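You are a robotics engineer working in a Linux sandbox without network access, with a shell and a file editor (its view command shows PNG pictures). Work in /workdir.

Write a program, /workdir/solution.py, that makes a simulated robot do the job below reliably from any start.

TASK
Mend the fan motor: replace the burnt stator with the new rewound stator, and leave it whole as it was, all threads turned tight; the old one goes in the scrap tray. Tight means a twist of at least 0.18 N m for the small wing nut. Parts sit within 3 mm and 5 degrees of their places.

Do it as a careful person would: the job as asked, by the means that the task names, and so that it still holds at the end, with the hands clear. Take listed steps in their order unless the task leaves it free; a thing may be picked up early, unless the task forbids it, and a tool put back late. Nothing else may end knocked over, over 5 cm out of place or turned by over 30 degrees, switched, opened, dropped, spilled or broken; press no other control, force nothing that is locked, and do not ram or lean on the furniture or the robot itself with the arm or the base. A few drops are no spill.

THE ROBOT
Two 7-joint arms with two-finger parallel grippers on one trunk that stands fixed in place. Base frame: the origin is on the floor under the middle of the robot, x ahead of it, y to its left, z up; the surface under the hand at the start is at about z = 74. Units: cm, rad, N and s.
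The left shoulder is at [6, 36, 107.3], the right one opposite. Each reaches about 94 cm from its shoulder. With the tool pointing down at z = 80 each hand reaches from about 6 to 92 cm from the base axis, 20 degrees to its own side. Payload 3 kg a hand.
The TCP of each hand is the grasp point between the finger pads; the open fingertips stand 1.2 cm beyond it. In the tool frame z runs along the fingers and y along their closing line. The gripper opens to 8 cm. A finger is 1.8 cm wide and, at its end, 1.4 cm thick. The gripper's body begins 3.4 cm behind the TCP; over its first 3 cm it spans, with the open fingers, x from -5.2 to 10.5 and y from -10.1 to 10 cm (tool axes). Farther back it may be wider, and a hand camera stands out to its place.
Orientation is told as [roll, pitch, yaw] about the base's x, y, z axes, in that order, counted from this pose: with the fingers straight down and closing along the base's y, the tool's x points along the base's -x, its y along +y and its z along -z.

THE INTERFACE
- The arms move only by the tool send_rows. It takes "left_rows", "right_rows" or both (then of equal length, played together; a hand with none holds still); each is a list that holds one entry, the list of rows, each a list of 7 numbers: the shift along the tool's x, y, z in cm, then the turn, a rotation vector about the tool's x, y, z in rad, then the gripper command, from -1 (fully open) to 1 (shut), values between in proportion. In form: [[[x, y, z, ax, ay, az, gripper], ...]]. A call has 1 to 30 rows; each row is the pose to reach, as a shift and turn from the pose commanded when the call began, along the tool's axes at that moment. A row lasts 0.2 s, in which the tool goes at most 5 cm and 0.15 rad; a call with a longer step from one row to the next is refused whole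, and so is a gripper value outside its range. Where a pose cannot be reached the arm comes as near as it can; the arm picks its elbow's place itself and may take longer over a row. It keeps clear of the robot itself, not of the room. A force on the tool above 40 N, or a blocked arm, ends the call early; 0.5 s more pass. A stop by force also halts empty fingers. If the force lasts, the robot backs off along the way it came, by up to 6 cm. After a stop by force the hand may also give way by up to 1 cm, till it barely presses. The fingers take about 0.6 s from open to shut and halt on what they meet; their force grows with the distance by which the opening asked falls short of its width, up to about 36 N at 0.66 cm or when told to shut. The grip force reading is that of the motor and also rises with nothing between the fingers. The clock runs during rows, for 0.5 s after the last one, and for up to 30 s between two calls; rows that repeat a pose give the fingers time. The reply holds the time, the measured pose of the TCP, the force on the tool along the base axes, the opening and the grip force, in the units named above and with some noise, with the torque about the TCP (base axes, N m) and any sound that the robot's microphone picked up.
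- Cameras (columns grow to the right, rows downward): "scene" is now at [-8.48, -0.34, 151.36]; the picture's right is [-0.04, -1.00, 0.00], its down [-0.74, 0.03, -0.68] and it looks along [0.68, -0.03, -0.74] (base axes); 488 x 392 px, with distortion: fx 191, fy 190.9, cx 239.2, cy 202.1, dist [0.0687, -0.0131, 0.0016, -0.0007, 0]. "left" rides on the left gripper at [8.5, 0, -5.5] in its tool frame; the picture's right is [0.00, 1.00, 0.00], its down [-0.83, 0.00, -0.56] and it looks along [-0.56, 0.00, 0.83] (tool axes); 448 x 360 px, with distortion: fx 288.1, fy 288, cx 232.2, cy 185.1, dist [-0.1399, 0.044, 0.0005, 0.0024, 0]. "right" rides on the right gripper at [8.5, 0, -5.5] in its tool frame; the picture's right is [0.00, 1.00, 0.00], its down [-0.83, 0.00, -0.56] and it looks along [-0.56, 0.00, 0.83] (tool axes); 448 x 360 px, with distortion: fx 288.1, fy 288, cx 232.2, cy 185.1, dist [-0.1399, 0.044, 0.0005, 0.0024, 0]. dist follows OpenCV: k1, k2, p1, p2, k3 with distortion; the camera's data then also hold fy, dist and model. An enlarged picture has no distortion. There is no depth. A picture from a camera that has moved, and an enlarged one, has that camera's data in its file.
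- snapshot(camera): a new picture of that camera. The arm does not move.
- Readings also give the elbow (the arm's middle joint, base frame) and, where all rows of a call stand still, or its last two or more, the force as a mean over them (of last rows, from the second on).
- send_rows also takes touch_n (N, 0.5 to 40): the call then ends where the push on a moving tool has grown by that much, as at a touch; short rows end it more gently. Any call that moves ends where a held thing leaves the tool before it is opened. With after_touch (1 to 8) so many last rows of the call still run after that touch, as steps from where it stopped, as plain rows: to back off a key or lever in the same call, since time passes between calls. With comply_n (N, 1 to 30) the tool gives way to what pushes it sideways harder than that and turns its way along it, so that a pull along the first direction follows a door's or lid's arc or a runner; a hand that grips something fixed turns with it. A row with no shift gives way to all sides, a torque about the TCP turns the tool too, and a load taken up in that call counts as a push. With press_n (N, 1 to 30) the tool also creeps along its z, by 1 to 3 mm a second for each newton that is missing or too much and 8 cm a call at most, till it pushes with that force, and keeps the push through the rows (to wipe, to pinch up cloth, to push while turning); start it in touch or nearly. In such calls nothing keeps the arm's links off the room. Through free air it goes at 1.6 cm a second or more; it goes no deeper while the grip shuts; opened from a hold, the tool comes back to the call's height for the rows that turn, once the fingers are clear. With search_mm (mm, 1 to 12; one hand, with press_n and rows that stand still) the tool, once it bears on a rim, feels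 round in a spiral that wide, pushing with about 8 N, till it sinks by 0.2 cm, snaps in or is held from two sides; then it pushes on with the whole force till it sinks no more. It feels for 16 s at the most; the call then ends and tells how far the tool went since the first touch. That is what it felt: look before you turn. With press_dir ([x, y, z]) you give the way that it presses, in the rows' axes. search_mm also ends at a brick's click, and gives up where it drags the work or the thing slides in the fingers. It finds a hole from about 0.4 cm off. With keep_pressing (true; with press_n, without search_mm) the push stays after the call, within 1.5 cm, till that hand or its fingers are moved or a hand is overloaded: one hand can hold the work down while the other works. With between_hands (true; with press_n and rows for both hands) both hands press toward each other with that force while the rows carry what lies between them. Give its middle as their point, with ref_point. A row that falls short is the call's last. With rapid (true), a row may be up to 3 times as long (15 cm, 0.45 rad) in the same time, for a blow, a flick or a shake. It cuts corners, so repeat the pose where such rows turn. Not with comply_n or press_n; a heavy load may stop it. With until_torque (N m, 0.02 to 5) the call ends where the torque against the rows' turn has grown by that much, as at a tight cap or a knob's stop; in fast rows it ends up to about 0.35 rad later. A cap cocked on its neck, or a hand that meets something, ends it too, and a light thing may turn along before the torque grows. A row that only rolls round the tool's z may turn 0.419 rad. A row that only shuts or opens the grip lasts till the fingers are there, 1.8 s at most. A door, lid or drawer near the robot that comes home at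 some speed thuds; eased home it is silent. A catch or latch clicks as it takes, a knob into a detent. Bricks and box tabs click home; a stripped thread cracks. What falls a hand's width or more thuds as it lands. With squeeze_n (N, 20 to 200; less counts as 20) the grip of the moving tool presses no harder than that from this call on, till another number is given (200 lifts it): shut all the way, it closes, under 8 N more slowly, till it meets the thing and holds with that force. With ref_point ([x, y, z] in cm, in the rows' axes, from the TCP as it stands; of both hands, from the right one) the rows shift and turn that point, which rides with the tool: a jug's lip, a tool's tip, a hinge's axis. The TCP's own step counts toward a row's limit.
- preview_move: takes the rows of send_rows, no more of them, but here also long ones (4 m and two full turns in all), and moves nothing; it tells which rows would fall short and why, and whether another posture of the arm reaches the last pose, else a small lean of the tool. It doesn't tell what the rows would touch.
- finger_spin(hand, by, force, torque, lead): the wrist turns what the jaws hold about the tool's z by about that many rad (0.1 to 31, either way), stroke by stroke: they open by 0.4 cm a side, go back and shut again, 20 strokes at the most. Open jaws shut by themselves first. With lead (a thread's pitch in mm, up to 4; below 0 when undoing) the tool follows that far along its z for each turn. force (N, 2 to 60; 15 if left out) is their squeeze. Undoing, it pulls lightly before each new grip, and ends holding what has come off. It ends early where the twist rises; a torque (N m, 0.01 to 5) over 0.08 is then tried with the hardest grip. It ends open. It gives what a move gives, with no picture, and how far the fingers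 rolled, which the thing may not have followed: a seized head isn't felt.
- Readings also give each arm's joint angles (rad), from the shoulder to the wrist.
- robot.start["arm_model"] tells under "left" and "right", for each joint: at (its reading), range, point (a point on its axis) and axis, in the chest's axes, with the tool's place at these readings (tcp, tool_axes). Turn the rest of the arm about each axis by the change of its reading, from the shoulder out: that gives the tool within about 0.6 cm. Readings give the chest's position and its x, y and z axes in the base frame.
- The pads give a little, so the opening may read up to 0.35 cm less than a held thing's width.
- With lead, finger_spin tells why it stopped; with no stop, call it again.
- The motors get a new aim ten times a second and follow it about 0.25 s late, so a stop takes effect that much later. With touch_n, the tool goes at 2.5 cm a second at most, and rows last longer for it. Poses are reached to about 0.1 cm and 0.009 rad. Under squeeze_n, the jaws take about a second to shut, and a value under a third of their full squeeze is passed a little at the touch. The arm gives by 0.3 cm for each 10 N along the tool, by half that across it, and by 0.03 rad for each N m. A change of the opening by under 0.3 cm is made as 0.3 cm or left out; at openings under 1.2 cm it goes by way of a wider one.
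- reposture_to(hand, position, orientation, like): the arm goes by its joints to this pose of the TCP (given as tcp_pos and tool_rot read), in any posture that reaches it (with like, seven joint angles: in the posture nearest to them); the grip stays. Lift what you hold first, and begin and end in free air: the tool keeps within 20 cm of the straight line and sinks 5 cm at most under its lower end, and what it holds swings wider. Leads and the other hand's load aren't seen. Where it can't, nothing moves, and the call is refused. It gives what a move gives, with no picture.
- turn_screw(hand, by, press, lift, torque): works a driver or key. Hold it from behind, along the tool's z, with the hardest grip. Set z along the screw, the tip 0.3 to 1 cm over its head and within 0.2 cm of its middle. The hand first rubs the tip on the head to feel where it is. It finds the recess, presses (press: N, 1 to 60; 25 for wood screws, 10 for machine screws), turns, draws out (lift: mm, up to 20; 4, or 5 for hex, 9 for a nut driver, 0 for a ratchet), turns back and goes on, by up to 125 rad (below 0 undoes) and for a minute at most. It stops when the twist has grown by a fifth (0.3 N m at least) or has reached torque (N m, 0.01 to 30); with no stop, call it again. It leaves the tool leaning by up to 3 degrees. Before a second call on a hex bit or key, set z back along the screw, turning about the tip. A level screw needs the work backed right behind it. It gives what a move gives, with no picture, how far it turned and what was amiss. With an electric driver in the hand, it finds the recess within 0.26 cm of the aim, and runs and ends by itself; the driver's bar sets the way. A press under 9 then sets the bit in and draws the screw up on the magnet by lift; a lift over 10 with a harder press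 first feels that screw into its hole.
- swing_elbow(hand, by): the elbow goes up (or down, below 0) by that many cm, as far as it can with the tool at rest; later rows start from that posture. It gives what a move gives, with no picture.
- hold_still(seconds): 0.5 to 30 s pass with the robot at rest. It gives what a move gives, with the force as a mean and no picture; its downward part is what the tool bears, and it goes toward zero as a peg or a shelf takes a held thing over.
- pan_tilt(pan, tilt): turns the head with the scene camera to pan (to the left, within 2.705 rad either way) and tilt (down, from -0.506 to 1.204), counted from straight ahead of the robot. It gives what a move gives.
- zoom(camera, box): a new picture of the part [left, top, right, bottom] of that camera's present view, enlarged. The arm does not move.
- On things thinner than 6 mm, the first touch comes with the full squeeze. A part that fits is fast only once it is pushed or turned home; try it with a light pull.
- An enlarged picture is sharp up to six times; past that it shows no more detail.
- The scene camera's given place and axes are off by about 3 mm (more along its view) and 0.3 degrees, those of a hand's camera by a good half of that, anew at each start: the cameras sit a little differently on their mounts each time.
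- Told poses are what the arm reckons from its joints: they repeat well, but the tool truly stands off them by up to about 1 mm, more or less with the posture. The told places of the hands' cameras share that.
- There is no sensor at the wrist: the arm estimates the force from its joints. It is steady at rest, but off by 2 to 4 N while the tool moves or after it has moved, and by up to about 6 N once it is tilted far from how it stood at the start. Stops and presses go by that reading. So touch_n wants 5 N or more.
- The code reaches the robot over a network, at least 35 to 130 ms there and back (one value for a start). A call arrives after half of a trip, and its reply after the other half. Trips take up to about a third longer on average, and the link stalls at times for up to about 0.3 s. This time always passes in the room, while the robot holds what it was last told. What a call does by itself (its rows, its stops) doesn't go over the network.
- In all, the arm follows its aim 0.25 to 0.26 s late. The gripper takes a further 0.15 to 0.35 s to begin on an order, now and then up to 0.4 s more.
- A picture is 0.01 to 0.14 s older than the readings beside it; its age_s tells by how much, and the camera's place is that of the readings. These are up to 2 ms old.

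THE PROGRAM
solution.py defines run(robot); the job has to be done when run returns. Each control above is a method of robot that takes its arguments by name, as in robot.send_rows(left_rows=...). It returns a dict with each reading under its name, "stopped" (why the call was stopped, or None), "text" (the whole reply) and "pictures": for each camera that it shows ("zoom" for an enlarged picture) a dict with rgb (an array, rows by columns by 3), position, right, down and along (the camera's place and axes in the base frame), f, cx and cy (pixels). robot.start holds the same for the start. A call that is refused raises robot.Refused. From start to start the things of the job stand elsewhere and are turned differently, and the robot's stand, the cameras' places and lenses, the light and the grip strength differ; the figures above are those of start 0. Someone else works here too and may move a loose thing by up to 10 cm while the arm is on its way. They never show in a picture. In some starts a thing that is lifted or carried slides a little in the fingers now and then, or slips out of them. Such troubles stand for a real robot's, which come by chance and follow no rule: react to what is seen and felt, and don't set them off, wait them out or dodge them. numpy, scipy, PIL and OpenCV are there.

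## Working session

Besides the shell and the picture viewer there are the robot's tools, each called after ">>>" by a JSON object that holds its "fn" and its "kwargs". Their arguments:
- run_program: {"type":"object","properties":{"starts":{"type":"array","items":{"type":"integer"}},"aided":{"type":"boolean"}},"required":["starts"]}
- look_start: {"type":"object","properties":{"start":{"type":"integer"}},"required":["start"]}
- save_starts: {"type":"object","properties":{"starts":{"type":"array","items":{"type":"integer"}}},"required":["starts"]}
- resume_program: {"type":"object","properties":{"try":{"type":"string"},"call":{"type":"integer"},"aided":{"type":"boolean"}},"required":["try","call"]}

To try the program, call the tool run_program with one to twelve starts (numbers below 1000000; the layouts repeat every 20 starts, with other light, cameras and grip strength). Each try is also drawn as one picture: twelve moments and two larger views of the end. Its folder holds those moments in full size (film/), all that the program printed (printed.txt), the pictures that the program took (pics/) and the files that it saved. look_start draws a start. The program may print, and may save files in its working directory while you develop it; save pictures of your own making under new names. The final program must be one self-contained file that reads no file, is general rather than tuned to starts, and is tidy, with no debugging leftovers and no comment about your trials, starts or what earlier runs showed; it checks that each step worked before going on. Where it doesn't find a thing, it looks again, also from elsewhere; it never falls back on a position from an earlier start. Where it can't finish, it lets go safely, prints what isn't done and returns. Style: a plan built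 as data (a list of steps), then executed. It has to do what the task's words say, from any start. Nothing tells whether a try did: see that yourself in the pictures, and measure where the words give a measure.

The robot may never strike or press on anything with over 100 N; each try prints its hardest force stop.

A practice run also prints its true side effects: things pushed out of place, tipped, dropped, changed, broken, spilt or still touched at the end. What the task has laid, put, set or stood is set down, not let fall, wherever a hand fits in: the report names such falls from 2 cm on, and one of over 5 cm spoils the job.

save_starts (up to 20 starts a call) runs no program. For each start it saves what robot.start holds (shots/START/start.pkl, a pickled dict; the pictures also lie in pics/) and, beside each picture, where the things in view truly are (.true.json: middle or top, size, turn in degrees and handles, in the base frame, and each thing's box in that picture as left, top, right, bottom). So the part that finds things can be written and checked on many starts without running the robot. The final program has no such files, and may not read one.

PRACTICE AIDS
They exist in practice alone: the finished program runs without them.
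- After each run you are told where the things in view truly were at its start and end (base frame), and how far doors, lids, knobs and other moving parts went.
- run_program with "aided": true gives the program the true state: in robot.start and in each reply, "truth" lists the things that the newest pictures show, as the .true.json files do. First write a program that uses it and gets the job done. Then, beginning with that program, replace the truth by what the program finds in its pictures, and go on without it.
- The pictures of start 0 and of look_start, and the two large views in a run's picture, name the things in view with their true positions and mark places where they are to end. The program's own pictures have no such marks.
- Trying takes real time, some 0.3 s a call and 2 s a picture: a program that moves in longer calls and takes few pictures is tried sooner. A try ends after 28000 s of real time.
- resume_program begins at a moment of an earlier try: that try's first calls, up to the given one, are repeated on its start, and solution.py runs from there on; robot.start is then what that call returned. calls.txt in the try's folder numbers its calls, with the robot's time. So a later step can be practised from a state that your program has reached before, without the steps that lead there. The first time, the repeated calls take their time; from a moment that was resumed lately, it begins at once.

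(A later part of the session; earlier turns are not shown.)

View /workdir/m.png

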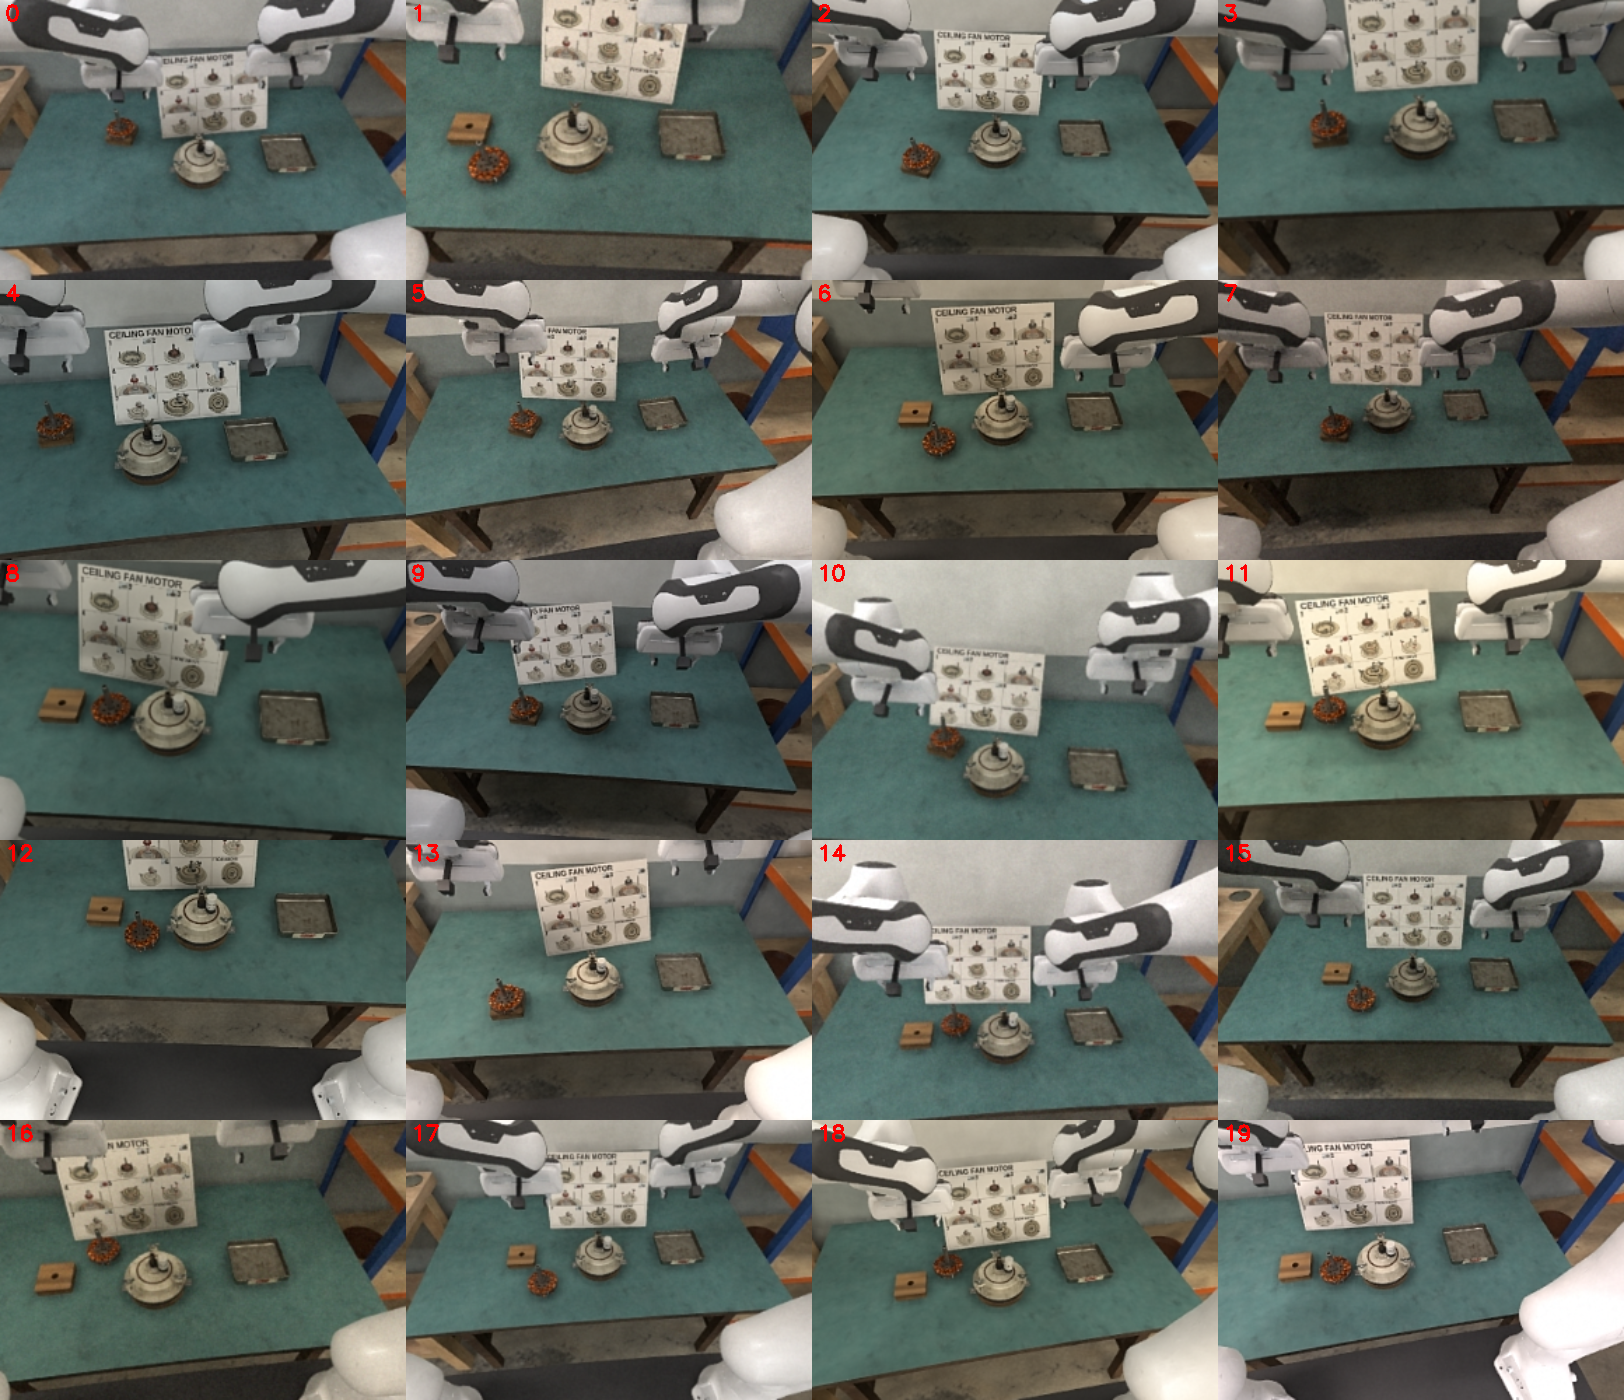

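```bash
cd /workdir; mkdir -p dev; cat > dev/base.py <<'E'
import numpy as np, cv2, pickle
from scipy.spatial.transform import Rotation as Rot

R0 = np.diag([-1.0, 1.0, -1.0])
def rot(roll=0, pitch=0, yaw=0):
    return Rot.from_euler('xyz', [roll, pitch, yaw]).as_matrix() @ R0

class Arm:
    def __init__(s, robot, hand):
        s.r, s.h = robot, hand
        s.last = robot.start
        s.sync(robot.start)
        w = robot.start[hand+'_grip_width']
        s.g = -1.0 if w > 7.8 else 1.0
    def sync(s, rep):
        s.last = rep
        s.p = np.array(rep[s.h+'_tcp_pos'], float)
        s.R = rot(*rep[s.h+'_tool_rot'])
    def go(s, p=None, R=None, g=None, step=4.0, astep=0.13, hold=0, **kw):
        p = s.p.copy() if p is None else np.array(p, float)
        R = s.R if R is None else R
        if g is not None: s.g = g
        while True:
            d = s.R.T @ (p - s.p); w = Rot.from_matrix(s.R.T @ R).as_rotvec()
            n = max(1, int(np.ceil(max(np.linalg.norm(d)/step, np.linalg.norm(w)/astep))))
            m = min(n, 30-hold)
            rows = [[*(d*k/n), *(w*k/n), s.g] for k in range(1, m+1)]
            if m == n: rows += [rows[-1]]*hold
            rows = [[float(x) for x in r] for r in rows]
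            rep = s.r.send_rows(**{s.h+'_rows': [rows]}, **kw)
            s.last = rep
            if rep['stopped']:
                s.sync(rep); return rep
            s.p = s.p + s.R @ (d*m/n); s.R = s.R @ Rot.from_rotvec(w*m/n).as_matrix()
            if m == n: return rep
    def cam_pose(s, target, dist, az, el):
        """tool pose whose camera looks at target from azimuth az (heading of view), elevation el (down)"""
        R = rot(0, 0, az) @ Rot.from_rotvec([0, -(np.radians(55.9) - el), 0]).as_matrix()
        al = R @ np.array([-0.56, 0, 0.83])
        c = np.array(target) - al/np.linalg.norm(al)*dist
        return c - R @ np.array([8.5, 0, -5.5]), R
E
cat dev/base.py > solution.py; cat >> solution.py <<'E'
def run(robot):
    L, Rr = Arm(robot,'left'), Arm(robot,'right')
    rep = L.go([45, 40, 108]); print(rep['text']); print(rep.keys(), rep['pictures'].keys())
    Rr.go([45, -40, 108])
    robot.snapshot(camera='scene')
    robot.zoom(camera='scene', box=[205,130,300,205])
    robot.zoom(camera='scene', box=[215,185,275,235])
    # leaflet close-up, right hand
    tgt = np.array([72,-11.5,87.5])
    p,R = Rr.cam_pose(tgt, 40, np.radians(5), np.radians(35))
    print(p, R)
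    rep=Rr.go(p,R); print(rep['text'])
    rep=robot.snapshot(camera='right')
    for box in ([60,50,240,195],[210,50,390,195],[60,160,240,305],[210,160,390,305]):
        z=robot.zoom(camera='right', box=box)
    print(z['text'], {k:(v if k!='rgb' else v.shape) for k,v in z['pictures']['zoom'].items()})
E
```

```text
(no output)
```

>>> {"fn": "run_program", "kwargs": {"starts": [0]}}

```text
start 0: the program ran to its end; ended at 6 s after 11 calls; force stops 0; side effects: none; picture: runs/002_start0/film.png
truly, at the start (base frame, cm): rewound stator middle [66.0, 24.3, 81.7], turned -101.0 degrees; top cover middle [49.4, -5.0, 81.7], turned -90.0 degrees; clip-on capacitor middle [47.6, -6.5, 86.8], turned -120.0 degrees; small wing nut middle [56.5, -5.0, 83.4], turned -90.0 degrees; small wing nut middle [44.5, 1.9, 83.4], turned -90.0 degrees; small wing nut middle [44.5, -11.9, 83.4], turned -90.0 degrees; burnt stator middle [48.5, -5.0, 82.8], turned -90.0 degrees; scrap top [53.5, -37.0, 74.4], turned -90.0 degrees; motor housing middle [48.5, -5.0, 80.0], turned -90.0 degrees; stator rest block middle [66.0, 24.3, 75.3], turned -101.0 degrees; scrap tray middle [53.5, -37.0, 75.5], turned -90.0 degrees; motor leaflet middle [75.1, -11.3, 87.3], turned -85.0 degrees
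truly, at the end (base frame, cm): rewound stator middle [66.0, 24.3, 81.7], turned -101.0 degrees; top cover middle [49.4, -5.0, 81.7], turned -90.0 degrees; clip-on capacitor middle [47.6, -6.5, 86.8], turned -120.0 degrees; small wing nut middle [56.5, -5.0, 83.4], turned -90.0 degrees; small wing nut middle [44.5, 1.9, 83.4], turned -90.0 degrees; burnt stator middle [48.5, -5.0, 82.8], turned -90.0 degrees; scrap top [53.5, -37.0, 74.4], turned -90.0 degrees; motor housing middle [48.5, -5.0, 80.0], turned -90.0 degrees; motor leaflet middle [75.1, -11.3, 87.3], turned -85.0 degrees; scrap tray middle [53.5, -37.0, 75.5], turned -90.0 degrees; white spirit bottle middle [65.0, 75.0, 100.1], turned -90.0 degrees; stator rest block middle [66.0, 24.3, 75.3], turned -101.0 degrees
4, -0.002, 0.0]
left_wrist_force: [0.4, -0.2, -0.6]
left_ft_torque: [-0.21, -0.03, -0.13]
left_grip_width: 8.01
left_gripper_force: 0.0
left_joint angles: [0.075, -0.497, -0.166, 2.538, -0.086, 1.094, -0.033]
left_elbow: [-1.8, 38.0, 139.0]
right_tcp_pos: [51.33, -26.43, 107.75]
right_tool_rot: [0.0, -0.002, 0.0]
right_wrist_force: [1.4, -0.9, 0.2]
right_ft_torque: [-0.05, 0.17, 0.0]
right_grip_width: 8.01
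right_gripper_force: 0.0
right_joint angles: [0.101, -0.258, 0.103, 2.337, 0.03, 1.061, 0.187]
right_elbow: [5.8, -35.19, 139.89]
left joints allow a turn about the tool's z of: [4.363, -3.142]
chest position: [-0.0, -0.03, 107.3]
chest axes: [[1.0, 0.0001, -0.0001], [-0.0001, 1.0, 0.0002], [0.0001, -0.0002, 1.0]]
head pan, tilt: [-0.044, 0.827]
dict_keys(['stopped', 'text', 'clock', 'left_tcp_pos', 'left_tool_rot', 'left_wrist_force', 'left_ft_torque', 'left_grip_width', 'left_gripper_force', 'left_joint angles', 'left_elbow', 'right_tcp_pos', 'right_tool_rot', 'right_wrist_force', 'right_ft_torque', 'right_grip_width', 'right_gripper_force', 'right_joint angles', 'right_elbow', "left joints allow a turn about the tool's z of", 'chest position', 'chest axes', 'head pan, tilt', 'pictures']) dict_keys([])
[ 49.26066151 -13.48943433 108.39007878] [[-0.93064954 -0.08715574  0.3553805 ]
 [-0.08142128  0.9961947   0.03109177]
 [-0.356738    0.         -0.93420447]]
clock: 5.6
left_tcp_pos: [44.98, 39.98, 108.0]
left_tool_rot: [0.0, 0.0, 0.0]
left_wrist_force: [1.1, 1.1, 0.2]
left_ft_torque: [-0.25, 0.22, -0.07]
left_grip_width: 8.01
left_gripper_force: 0.0
left_joint angles: [0.075, -0.494, -0.162, 2.536, -0.087, 1.094, -0.028]
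left_elbow: [-1.71, 37.9, 139.0]
right_tcp_pos: [49.27, -13.41, 108.41]
right_tool_rot: [-0.004, -0.365, 0.087]
right_wrist_force: [0.8, -1.4, 1.5]
right_ft_torque: [0.08, 0.41, 0.17]
right_grip_width: 8.01
right_gripper_force: 0.1
right_joint angles: [0.141, -0.36, 0.363, 2.506, -0.038, 0.641, 0.445]
right_elbow: [1.69, -33.72, 139.6]
right joints allow a turn about the tool's z of: [2.443, -4.363]
chest position: [-0.01, -0.02, 107.3]
chest axes: [[1.0, 0.0, 0.0], [0.0, 1.0, 0.0001], [0.0, -0.0001, 1.0]]
head pan, tilt: [-0.044, 0.827]
2.33 times; it has an f, cx and cy of its own {'position': array([ 39.4 , -14.23, 110.51]), 'right': array([-8.93e-02,  9.96e-01, -2.00e-04]), 'down': array([0.5689, 0.0512, 0.8208]), 'along': array([ 0.8176,  0.0731, -0.5712]), 'f': 672.3, 'cx': 55.4, 'cy': 61.0, 'age_s': 0.031, 'rgb': (358, 448, 3)}
```

```bash
cd /workdir; ls -R runs | head -60; cat runs/002_start0/calls.txt
```

```text
runs:
002_start0

runs/002_start0:
calls.txt
film
film.png
pics
printed.txt
solution.py

runs/002_start0/film:
00_0s.png
01_0s.png
02_0s.png
03_3s.png
04_3s.png
05_3s.png
06_3s.png
07_3s.png
08_3s.png
09_6s.png
10_6s.png
11_6s.png

runs/002_start0/pics:
000_left.json
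000_left.png
000_right.json
000_right.png
000_scene.json
000_scene.png
003_scene.json
003_scene.png
004_zoom.json
004_zoom.png
005_zoom.json
005_zoom.png
007_right.json
007_right.png
008_zoom.json
008_zoom.png
009_zoom.json
009_zoom.png
010_zoom.json
010_zoom.png
011_zoom.json
011_zoom.png
1 2.0 s send_rows
2 3.4 s send_rows
3 3.5 s snapshot
4 3.5 s zoom
5 3.6 s zoom
6 5.6 s send_rows
7 5.7 s snapshot
8 5.8 s zoom
9 5.8 s zoom
10 5.9 s zoom
11 6.0 s zoom
```

View /workdir/runs/002_start0/pics/007_right.png

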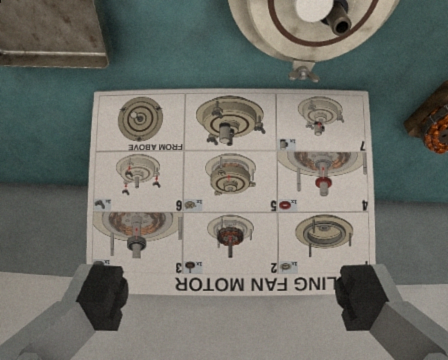

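```bash
cd /workdir; cat > dev/mont.py <<'E'
import sys,cv2,numpy as np
# usage: mont.py out cols scale files...
out,cols,sc=sys.argv[1],int(sys.argv[2]),float(sys.argv[3])
ims=[]
for f in sys.argv[4:]:
    im=cv2.imread(f)
    im=cv2.resize(im,None,fx=sc,fy=sc,interpolation=cv2.INTER_CUBIC if sc>1 else cv2.INTER_AREA)
    cv2.putText(im,'/'.join(f.split('/')[-3::2])[:-4],(3,12),0,0.4,(0,255,255),1)
    ims.append(im)
H=max(i.shape[0] for i in ims);W=max(i.shape[1] for i in ims)
rows=(len(ims)+cols-1)//cols
M=np.zeros((rows*H,cols*W,3),np.uint8)
for k,i in enumerate(ims):
    r,c=divmod(k,cols);M[r*H:r*H+i.shape[0],c*W:c*W+i.shape[1]]=i
cv2.imwrite(out,M)
E
cd runs/002_start0/pics; python /workdir/dev/mont.py /workdir/m.png 2 1.7 011_zoom.png 010_zoom.png 009_zoom.png 008_zoom.png; python -c "
import cv2
m=cv2.imread('/workdir/m.png')
import numpy as np
ims=[cv2.resize(cv2.imread(f)[::-1,::-1],None,fx=1.7,fy=1.7,interpolation=cv2.INTER_CUBIC) for f in '011_zoom.png 010_zoom.png 009_zoom.png 008_zoom.png'.split()]
cv2.imwrite('/workdir/m.png',np.vstack([np.hstack(ims[:2]),np.hstack(ims[2:])]))"
```

```text
(no output)
```

View /workdir/m.png

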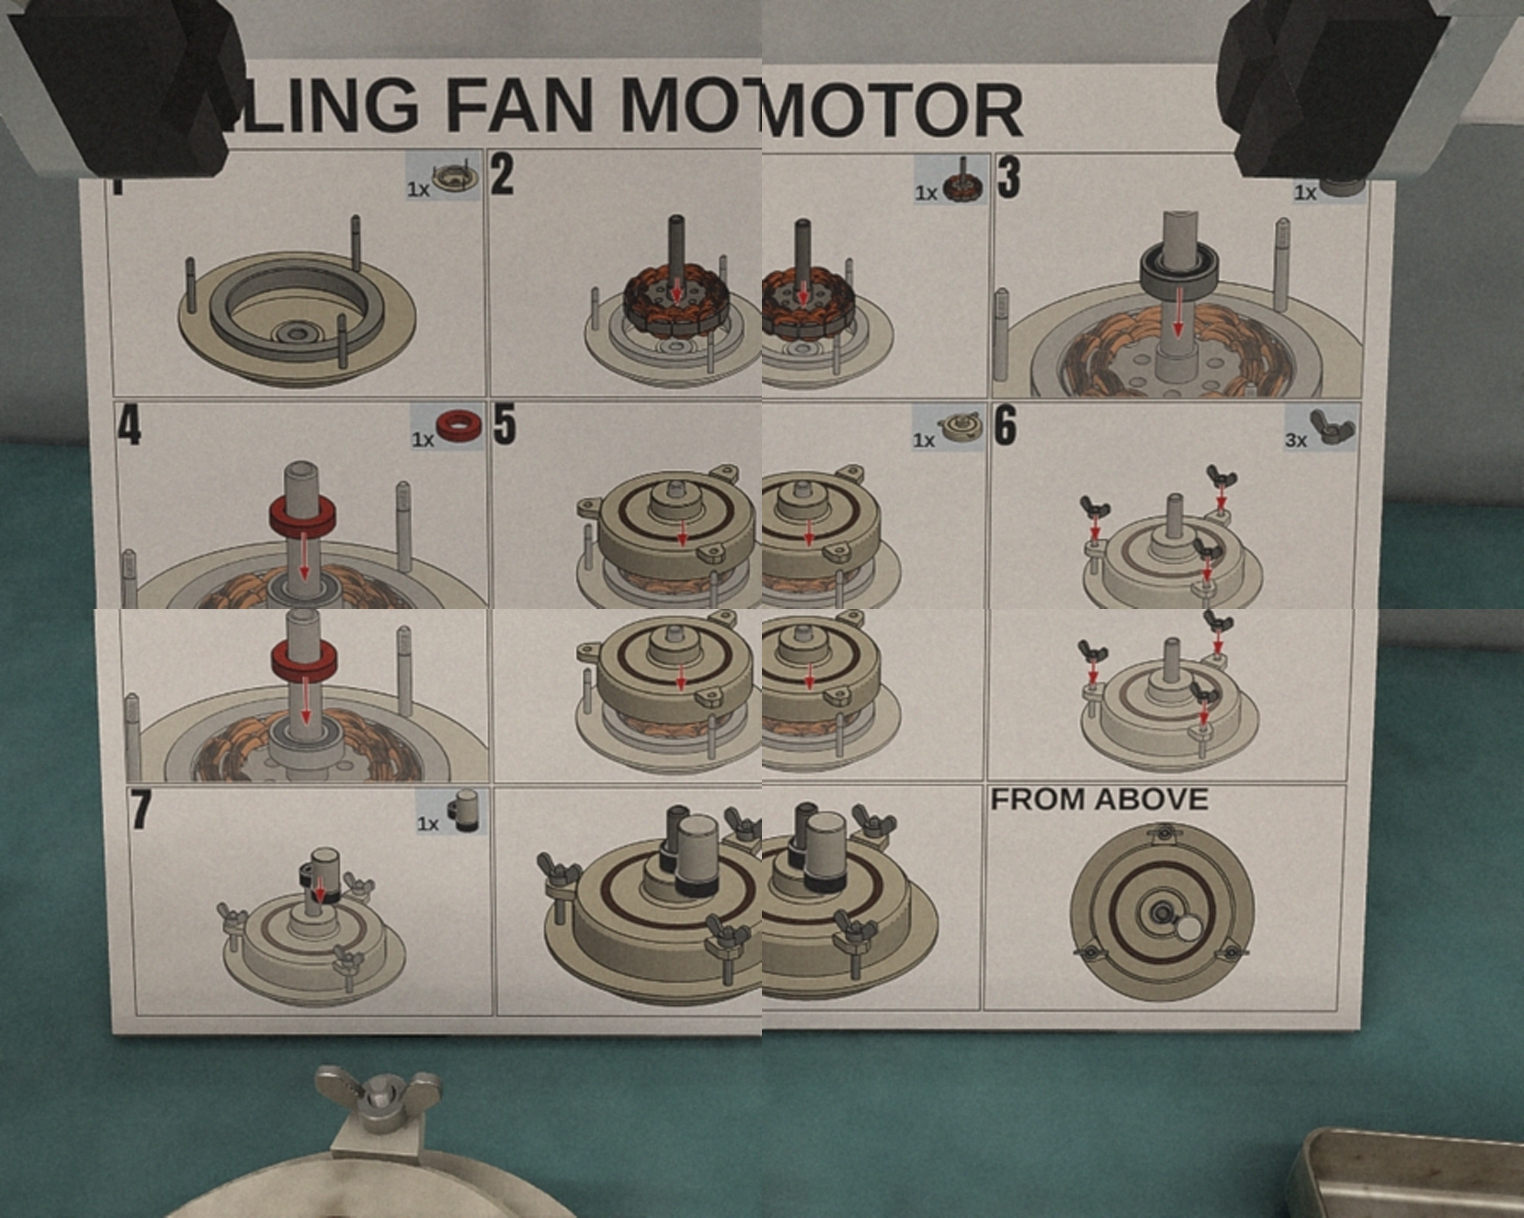

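View /workdir/runs/002_start0/pics/005_zoom.png

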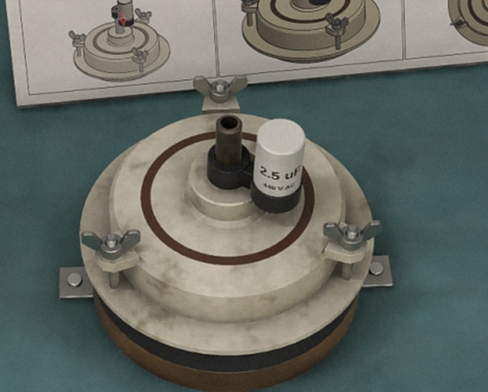

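```bash
cd /workdir; cat >> dev/base.py <<'E'

def project(pic, P):
    P = np.atleast_2d(np.asarray(P, float)) - pic['position']
    x = P @ pic['right'] / (P @ pic['along']); y = P @ pic['down'] / (P @ pic['along'])
    if pic.get('dist') is not None:
        k1, k2, p1, p2, k3 = pic['dist']; r2 = x*x+y*y
        f = 1 + k1*r2 + k2*r2**2 + k3*r2**3
        x, y = x*f + 2*p1*x*y + p2*(r2+2*x*x), y*f + p1*(r2+2*y*y) + 2*p2*x*y
    return np.stack([pic['cx'] + pic['f']*x, pic['cy'] + pic.get('fy', pic['f'])*y], -1)

def zoom_at(robot, cam, P, radius):
    pic = robot.snapshot(camera=cam)['pictures'][cam]
    u, v = project(pic, P)[0]
    h = pic['f']*radius/np.linalg.norm(np.array(P)-pic['position'])
    H, W = pic['rgb'].shape[:2]
    w = h*W/H
    box = [max(0,u-w), max(0,v-h), min(W,u+w), min(H,v+h)]
    return robot.zoom(camera=cam, box=[float(b) for b in box])['pictures']['zoom']
E
cat dev/base.py > solution.py; cat >> solution.py <<'E'
def run(robot):
    L, Rr = Arm(robot,'left'), Arm(robot,'right')
    print(robot.start['truth'])
    L.go([45, 40, 108])
    C=np.array([48.5,-5,0])
    Z=lambda z: np.array([0,0,z])
    for az,el,d in ((0,56,22),(0,85,22),(-30,35,22),(-30,15,26),(60,25,26)):
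        p,R = Rr.cam_pose(C+Z(85), d, np.radians(az), np.radians(el))
        print(p)
        rep=Rr.go(p,R); print(rep['text'][:0], rep['stopped'], rep['right_tcp_pos'], rep['right_tool_rot'])
        zoom_at(robot,'right',C+Z(86),4)
        zoom_at(robot,'right',C+[-4,-6.93,83],2)
    Rr.go([45,-30,108],rot())
    for az,el,d in ((0,56,22),(0,15,26)):
        p,R = L.cam_pose([66,24.3,82], d, np.radians(az), np.radians(el))
        rep=L.go(p,R); print(rep['stopped'])
        zoom_at(robot,'left',[66,24.3,81],7)
E
```

```text
(no output)
```

>>> {"fn": "run_program", "kwargs": {"starts": [0], "aided": true}}

```text
start 0: the program ran to its end; ended at 26 s after 33 calls; force stops 0; side effects: none; picture: runs/003_start0/film.png
truly, at the start (base frame, cm): rewound stator middle [66.0, 24.3, 81.7], turned -101.0 degrees; top cover middle [49.4, -5.0, 81.7], turned -90.0 degrees; clip-on capacitor middle [47.6, -6.5, 86.8], turned -120.0 degrees; small wing nut middle [56.5, -5.0, 83.4], turned -90.0 degrees; small wing nut middle [44.5, 1.9, 83.4], turned -90.0 degrees; small wing nut middle [44.5, -11.9, 83.4], turned -90.0 degrees; burnt stator middle [48.5, -5.0, 82.8], turned -90.0 degrees; scrap top [53.5, -37.0, 74.4], turned -90.0 degrees; motor housing middle [48.5, -5.0, 80.0], turned -90.0 degrees; stator rest block middle [66.0, 24.3, 75.3], turned -101.0 degrees; scrap tray middle [53.5, -37.0, 75.5], turned -90.0 degrees; motor leaflet middle [75.1, -11.3, 87.3], turned -85.0 degrees
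truly, at the end (base frame, cm): rewound stator middle [66.0, 24.3, 81.7], turned -101.0 degrees; top cover middle [49.4, -5.0, 81.7], turned -90.0 degrees; clip-on capacitor middle [47.6, -6.5, 86.8], turned -120.0 degrees; small wing nut middle [56.5, -5.0, 83.4], turned -90.0 degrees; small wing nut middle [44.5, 1.9, 83.4], turned -90.0 degrees; small wing nut middle [44.5, -11.9, 83.4], turned -90.0 degrees; burnt stator middle [48.5, -5.0, 82.8], turned -90.0 degrees; scrap top [53.5, -37.0, 74.4], turned -90.0 degrees; stator rest block middle [66.0, 24.3, 75.3], turned -101.0 degrees; motor housing middle [48.5, -5.0, 80.0], turned -90.0 degrees; scrap tray middle [53.5, -37.0, 75.5], turned -90.0 degrees; motor leaflet middle [75.1, -11.3, 87.3], turned -85.0 degrees
[{'name': 'rewound stator', 'centre': [66.0, 24.3, 81.7], 'size': [10.4, 10.4, 11.7], 'yaw': -101.0, 'tilt': 0, 'foot_top_z': [75.8, 87.5]}, {'name': 'top cover', 'centre': [49.4, -5.0, 81.7], 'size': [15.8, 15.9, 5.0], 'yaw': -90.0, 'tilt': 0, 'foot_top_z': [79.2, 84.2]}, {'name': 'clip-on capacitor', 'centre': [47.6, -6.5, 86.8], 'size': [5.8, 3.0, 5.1], 'yaw': -120.0, 'tilt': 2, 'foot_top_z': [84.1, 89.4]}, {'name': 'small wing nut', 'centre': [56.5, -5.0, 83.4], 'size': [3.4, 1.4, 1.8], 'yaw': -90.0, 'tilt': 0, 'foot_top_z': [82.5, 84.3]}, {'name': 'small wing nut', 'centre': [44.5, 1.9, 83.4], 'size': [3.4, 1.4, 1.8], 'yaw': -90.0, 'tilt': 0, 'foot_top_z': [82.5, 84.3]}, {'name': 'small wing nut', 'centre': [44.5, -11.9, 83.4], 'size': [3.4, 1.4, 1.8], 'yaw': -90.0, 'tilt': 0, 'foot_top_z': [82.5, 84.3]}, {'name': 'burnt stator', 'centre': [48.5, -5.0, 82.8], 'size': [10.4, 10.4, 11.7], 'yaw': -90.0, 'tilt': 0, 'foot_top_z': [77.0, 88.7]}, {'name': 'scrap', 'top': [53.5, -37.0, 74.4], 'size':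 [16.4, 15.4], 'yaw': -90.0}, {'name': 'motor housing', 'centre': [48.5, -5.0, 80.0], 'size': [18.0, 17.7, 7.6], 'yaw': -90.0, 'tilt': 0, 'foot_top_z': [76.2, 83.8]}, {'name': 'stator rest block', 'centre': [66.0, 24.3, 75.3], 'size': [10.0, 10.0, 2.6], 'yaw': -101.0, 'tilt': 0, 'foot_top_z': [74.0, 76.6]}, {'name': 'scrap tray', 'centre': [53.5, -37.0, 75.5], 'size': [17.0, 16.0, 3.0], 'yaw': -90.0, 'tilt': 0, 'foot_top_z': [74.0, 77.0]}, {'name': 'motor leaflet', 'centre': [75.1, -11.3, 87.3], 'size': [42.0, 19.3, 26.5], 'yaw': -85.0, 'tilt': 0, 'foot_top_z': [74.0, 100.5]}]
[44.71760761 -5.         97.74383863]
 None [44.77, -5.05, 97.73] [0.0, -0.002, 0.0]
[51.37018064 -5.         97.97975263]
 None [51.32, -5.04, 98.0] [0.0, 0.513, 0.002]
[41.48679566 -0.95092459 95.5419101 ]
 None [41.5, -0.96, 95.59] [0.0, -0.366, -0.525]
[35.44263627  2.53867246 93.17793744]
 None [35.47, 2.55, 93.17] [0.0, -0.714, -0.524]
[ 41.78589888 -16.62916427  95.67184967]
 None [41.72, -16.63, 95.66] [0.0, -0.539, 1.047]
None
None
```

```bash
cd /workdir; ls runs/003_start0/pics/*zoom.png; python dev/mont.py m.png 4 1 runs/003_start0/pics/*zoom.png
```

```text
runs/003_start0/pics/004_zoom.png
runs/003_start0/pics/007_zoom.png
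runs/003_start0/pics/010_zoom.png
runs/003_start0/pics/012_zoom.png
runs/003_start0/pics/015_zoom.png
runs/003_start0/pics/018_zoom.png
runs/003_start0/pics/021_zoom.png
runs/003_start0/pics/023_zoom.png
runs/003_start0/pics/027_zoom.png
runs/003_start0/pics/029_zoom.png
runs/003_start0/pics/033_zoom.png
runs/003_start0/pics/037_zoom.png
```

View /workdir/m.png

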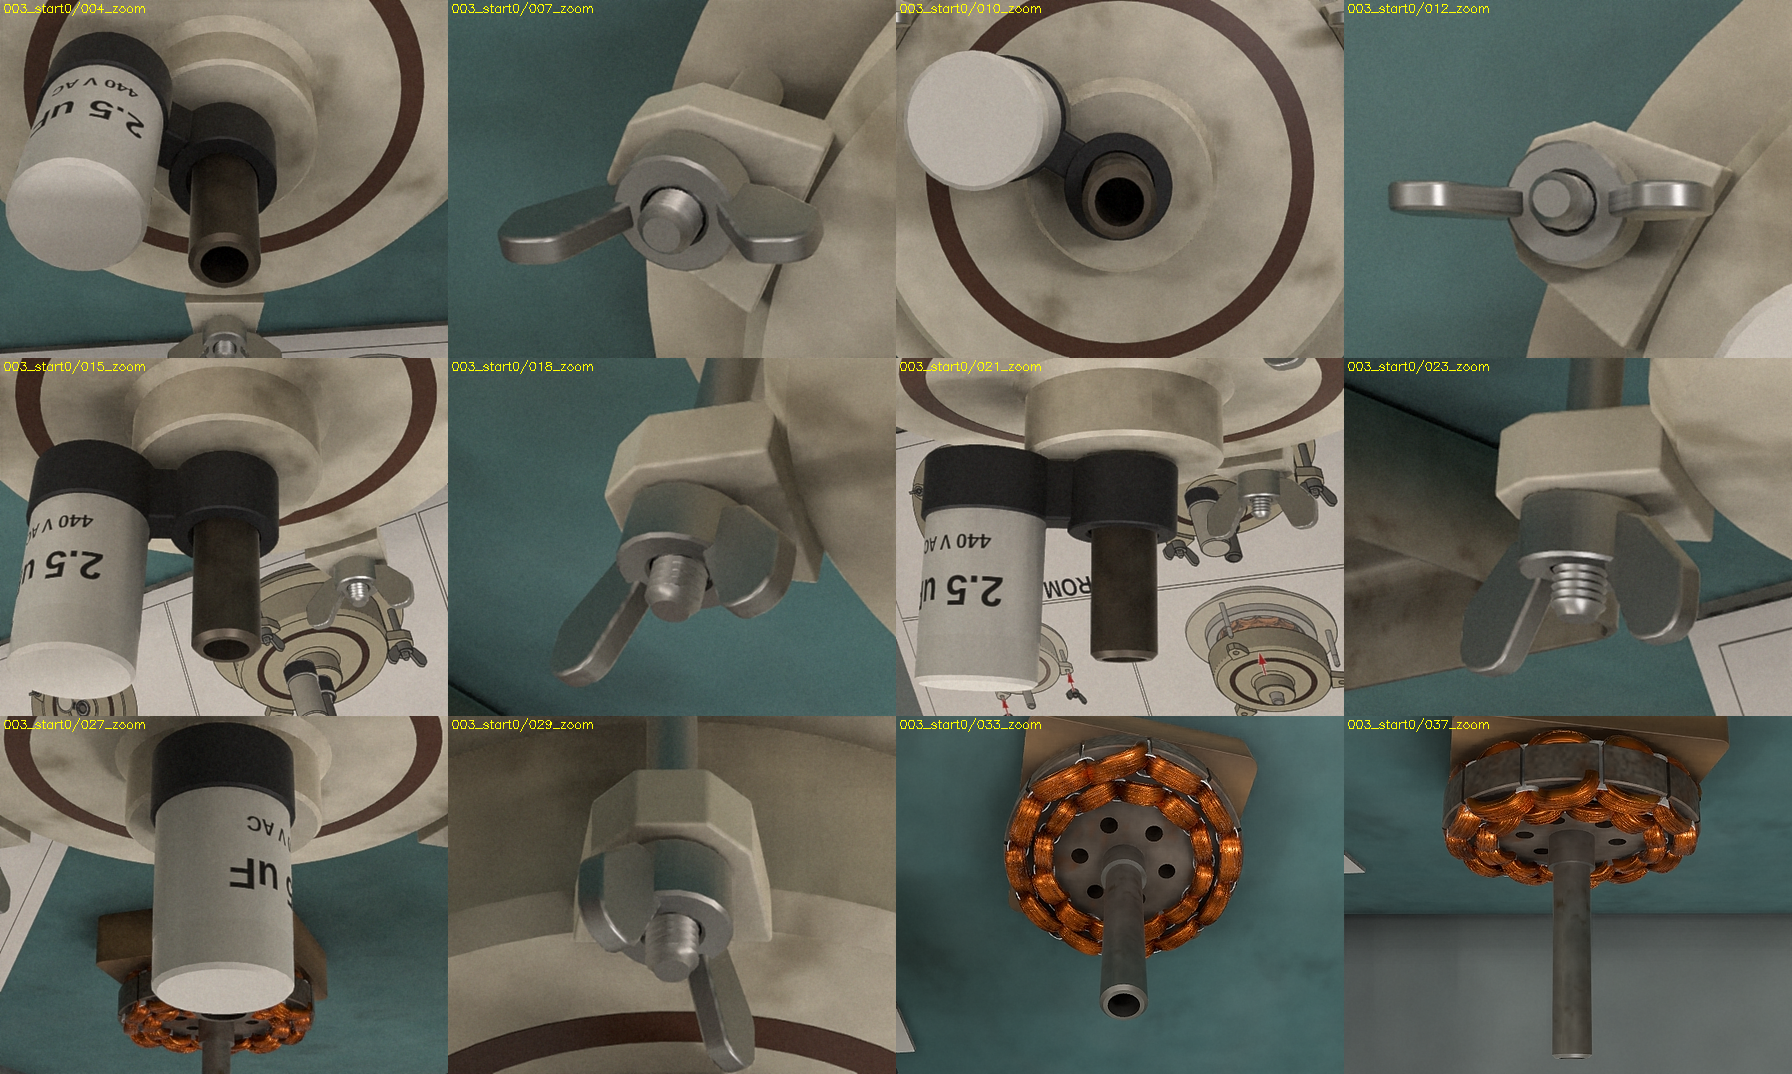

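```bash
cd /workdir; cat dev/base.py > solution.py; cat >> solution.py <<'E'
def run(robot):
    L, Rr = Arm(robot,'left'), Arm(robot,'right')
    L.go([45, 30, 105], rot(0,0,0))
    p,R = Rr.cam_pose([43,30,111], 55, np.radians(90), np.radians(0))
    rep=Rr.go(p,R); print(rep['stopped'], rep['right_tcp_pos'], rep['right_tool_rot'])
    zoom_at(robot,'right',[43,30,110],9)
    L.go([45, 30, 105], rot(0,0,np.pi/2))
    zoom_at(robot,'right',[45,30,110],10)
    L.go([45, 30, 105], rot(0,0,np.pi/2), g=0.3, hold=5)
    zoom_at(robot,'right',[45,30,107],4)
    L.go([45, 30, 105], rot(0,0,0), g=1, hold=5)
    zoom_at(robot,'right',[45,30,107],4)
    L.go([45, 30, 110], rot(-1.2,0,0), g=-1, hold=5)
    zoom_at(robot,'right',[43,30,110],11)
E
```

```text
(no output)
```

>>> {"fn": "run_program", "kwargs": {"starts": [0]}}

```text
start 0: the program ran to its end; ended at 20 s after 16 calls; force stops 0; side effects: none; picture: runs/004_start0/film.png
truly, at the start (base frame, cm): rewound stator middle [66.0, 24.3, 81.7], turned -101.0 degrees; top cover middle [49.4, -5.0, 81.7], turned -90.0 degrees; clip-on capacitor middle [47.6, -6.5, 86.8], turned -120.0 degrees; small wing nut middle [56.5, -5.0, 83.4], turned -90.0 degrees; small wing nut middle [44.5, 1.9, 83.4], turned -90.0 degrees; small wing nut middle [44.5, -11.9, 83.4], turned -90.0 degrees; burnt stator middle [48.5, -5.0, 82.8], turned -90.0 degrees; scrap top [53.5, -37.0, 74.4], turned -90.0 degrees; motor housing middle [48.5, -5.0, 80.0], turned -90.0 degrees; stator rest block middle [66.0, 24.3, 75.3], turned -101.0 degrees; scrap tray middle [53.5, -37.0, 75.5], turned -90.0 degrees; motor leaflet middle [75.1, -11.3, 87.3], turned -85.0 degrees
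truly, at the end (base frame, cm): rewound stator middle [66.0, 24.3, 81.7], turned -101.0 degrees; top cover middle [49.4, -5.0, 81.7], turned -90.0 degrees; clip-on capacitor middle [47.6, -6.5, 86.8], turned -120.0 degrees; small wing nut middle [56.5, -5.0, 83.4], turned -90.0 degrees; small wing nut middle [44.5, 1.9, 83.4], turned -90.0 degrees; burnt stator middle [48.5, -5.0, 82.8], turned -90.0 degrees; scrap top [53.5, -37.0, 74.4], turned -90.0 degrees; motor housing middle [48.5, -5.0, 80.0], turned -90.0 degrees; stator rest block middle [66.0, 24.3, 75.3], turned -101.0 degrees
None [43.04, -15.71, 115.08] [-0.007, -0.974, 1.574]
```

```bash
cd /workdir; cat > dev/grid.py <<'E'
import sys,json,cv2,numpy as np
sys.path.insert(0,'/workdir/dev')
from base import project
def load(f):
    d=json.load(open(f[:-4]+'.json'))
    for k in ('position','right','down','along'): d[k]=np.array(d[k])
    d['rgb']=cv2.imread(f)[...,::-1].copy()
    return d
def grid(f,O,a,b,ra,rb,sc=2):
    d=load(f); im=cv2.resize(d['rgb'][...,::-1],None,fx=sc,fy=sc,interpolation=cv2.INTER_CUBIC).copy()
    O,a,b=map(np.array,(O,a,b))
    for i in ra:
        for j in rb:
            u=(project(d,O+a*i+b*j)[0]+0.5)*sc-0.5
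            cv2.circle(im,tuple(int(round(x)) for x in u),3 if (i==0 and j==0) else 1,(0,0,255),-1)
            if j==0: cv2.putText(im,f'{i:g}',tuple(int(x) for x in u),0,0.35,(0,255,255))
            elif i==0: cv2.putText(im,f'{j:g}',tuple(int(x) for x in u),0,0.35,(255,255,0))
    return im
E
python - <<'E'
import sys,glob;sys.path.insert(0,'/workdir/dev')
from grid import *
f=sorted(glob.glob('/workdir/runs/004_start0/pics/*zoom.png'));print(f)
a=grid(f[0],[45,30,105],[-1,0,0],[0,0,1],range(-8,14),range(-3,15))[::-1,::-1]
b=grid(f[1],[45,30,105],[-1,0,0],[0,0,1],range(-12,13),range(-3,15))[::-1,::-1]
c=grid(f[2],[45,30,105],[-1,0,0],[0,0,1],range(-8,14),range(-3,15))[::-1,::-1]
d=grid(f[3],[45,30,105],[-1,0,0],[0,0,1],range(-8,14),range(-3,15))[::-1,::-1]
h=min(x.shape[0] for x in (a,b,c,d))
cv2.imwrite('/workdir/m.png',np.vstack([np.hstack([a[:h],b[:h]]),np.hstack([c[:h],d[:h]])]))
E
```

```text
['/workdir/runs/004_start0/pics/005_zoom.png', '/workdir/runs/004_start0/pics/008_zoom.png', '/workdir/runs/004_start0/pics/012_zoom.png', '/workdir/runs/004_start0/pics/015_zoom.png', '/workdir/runs/004_start0/pics/019_zoom.png']
```

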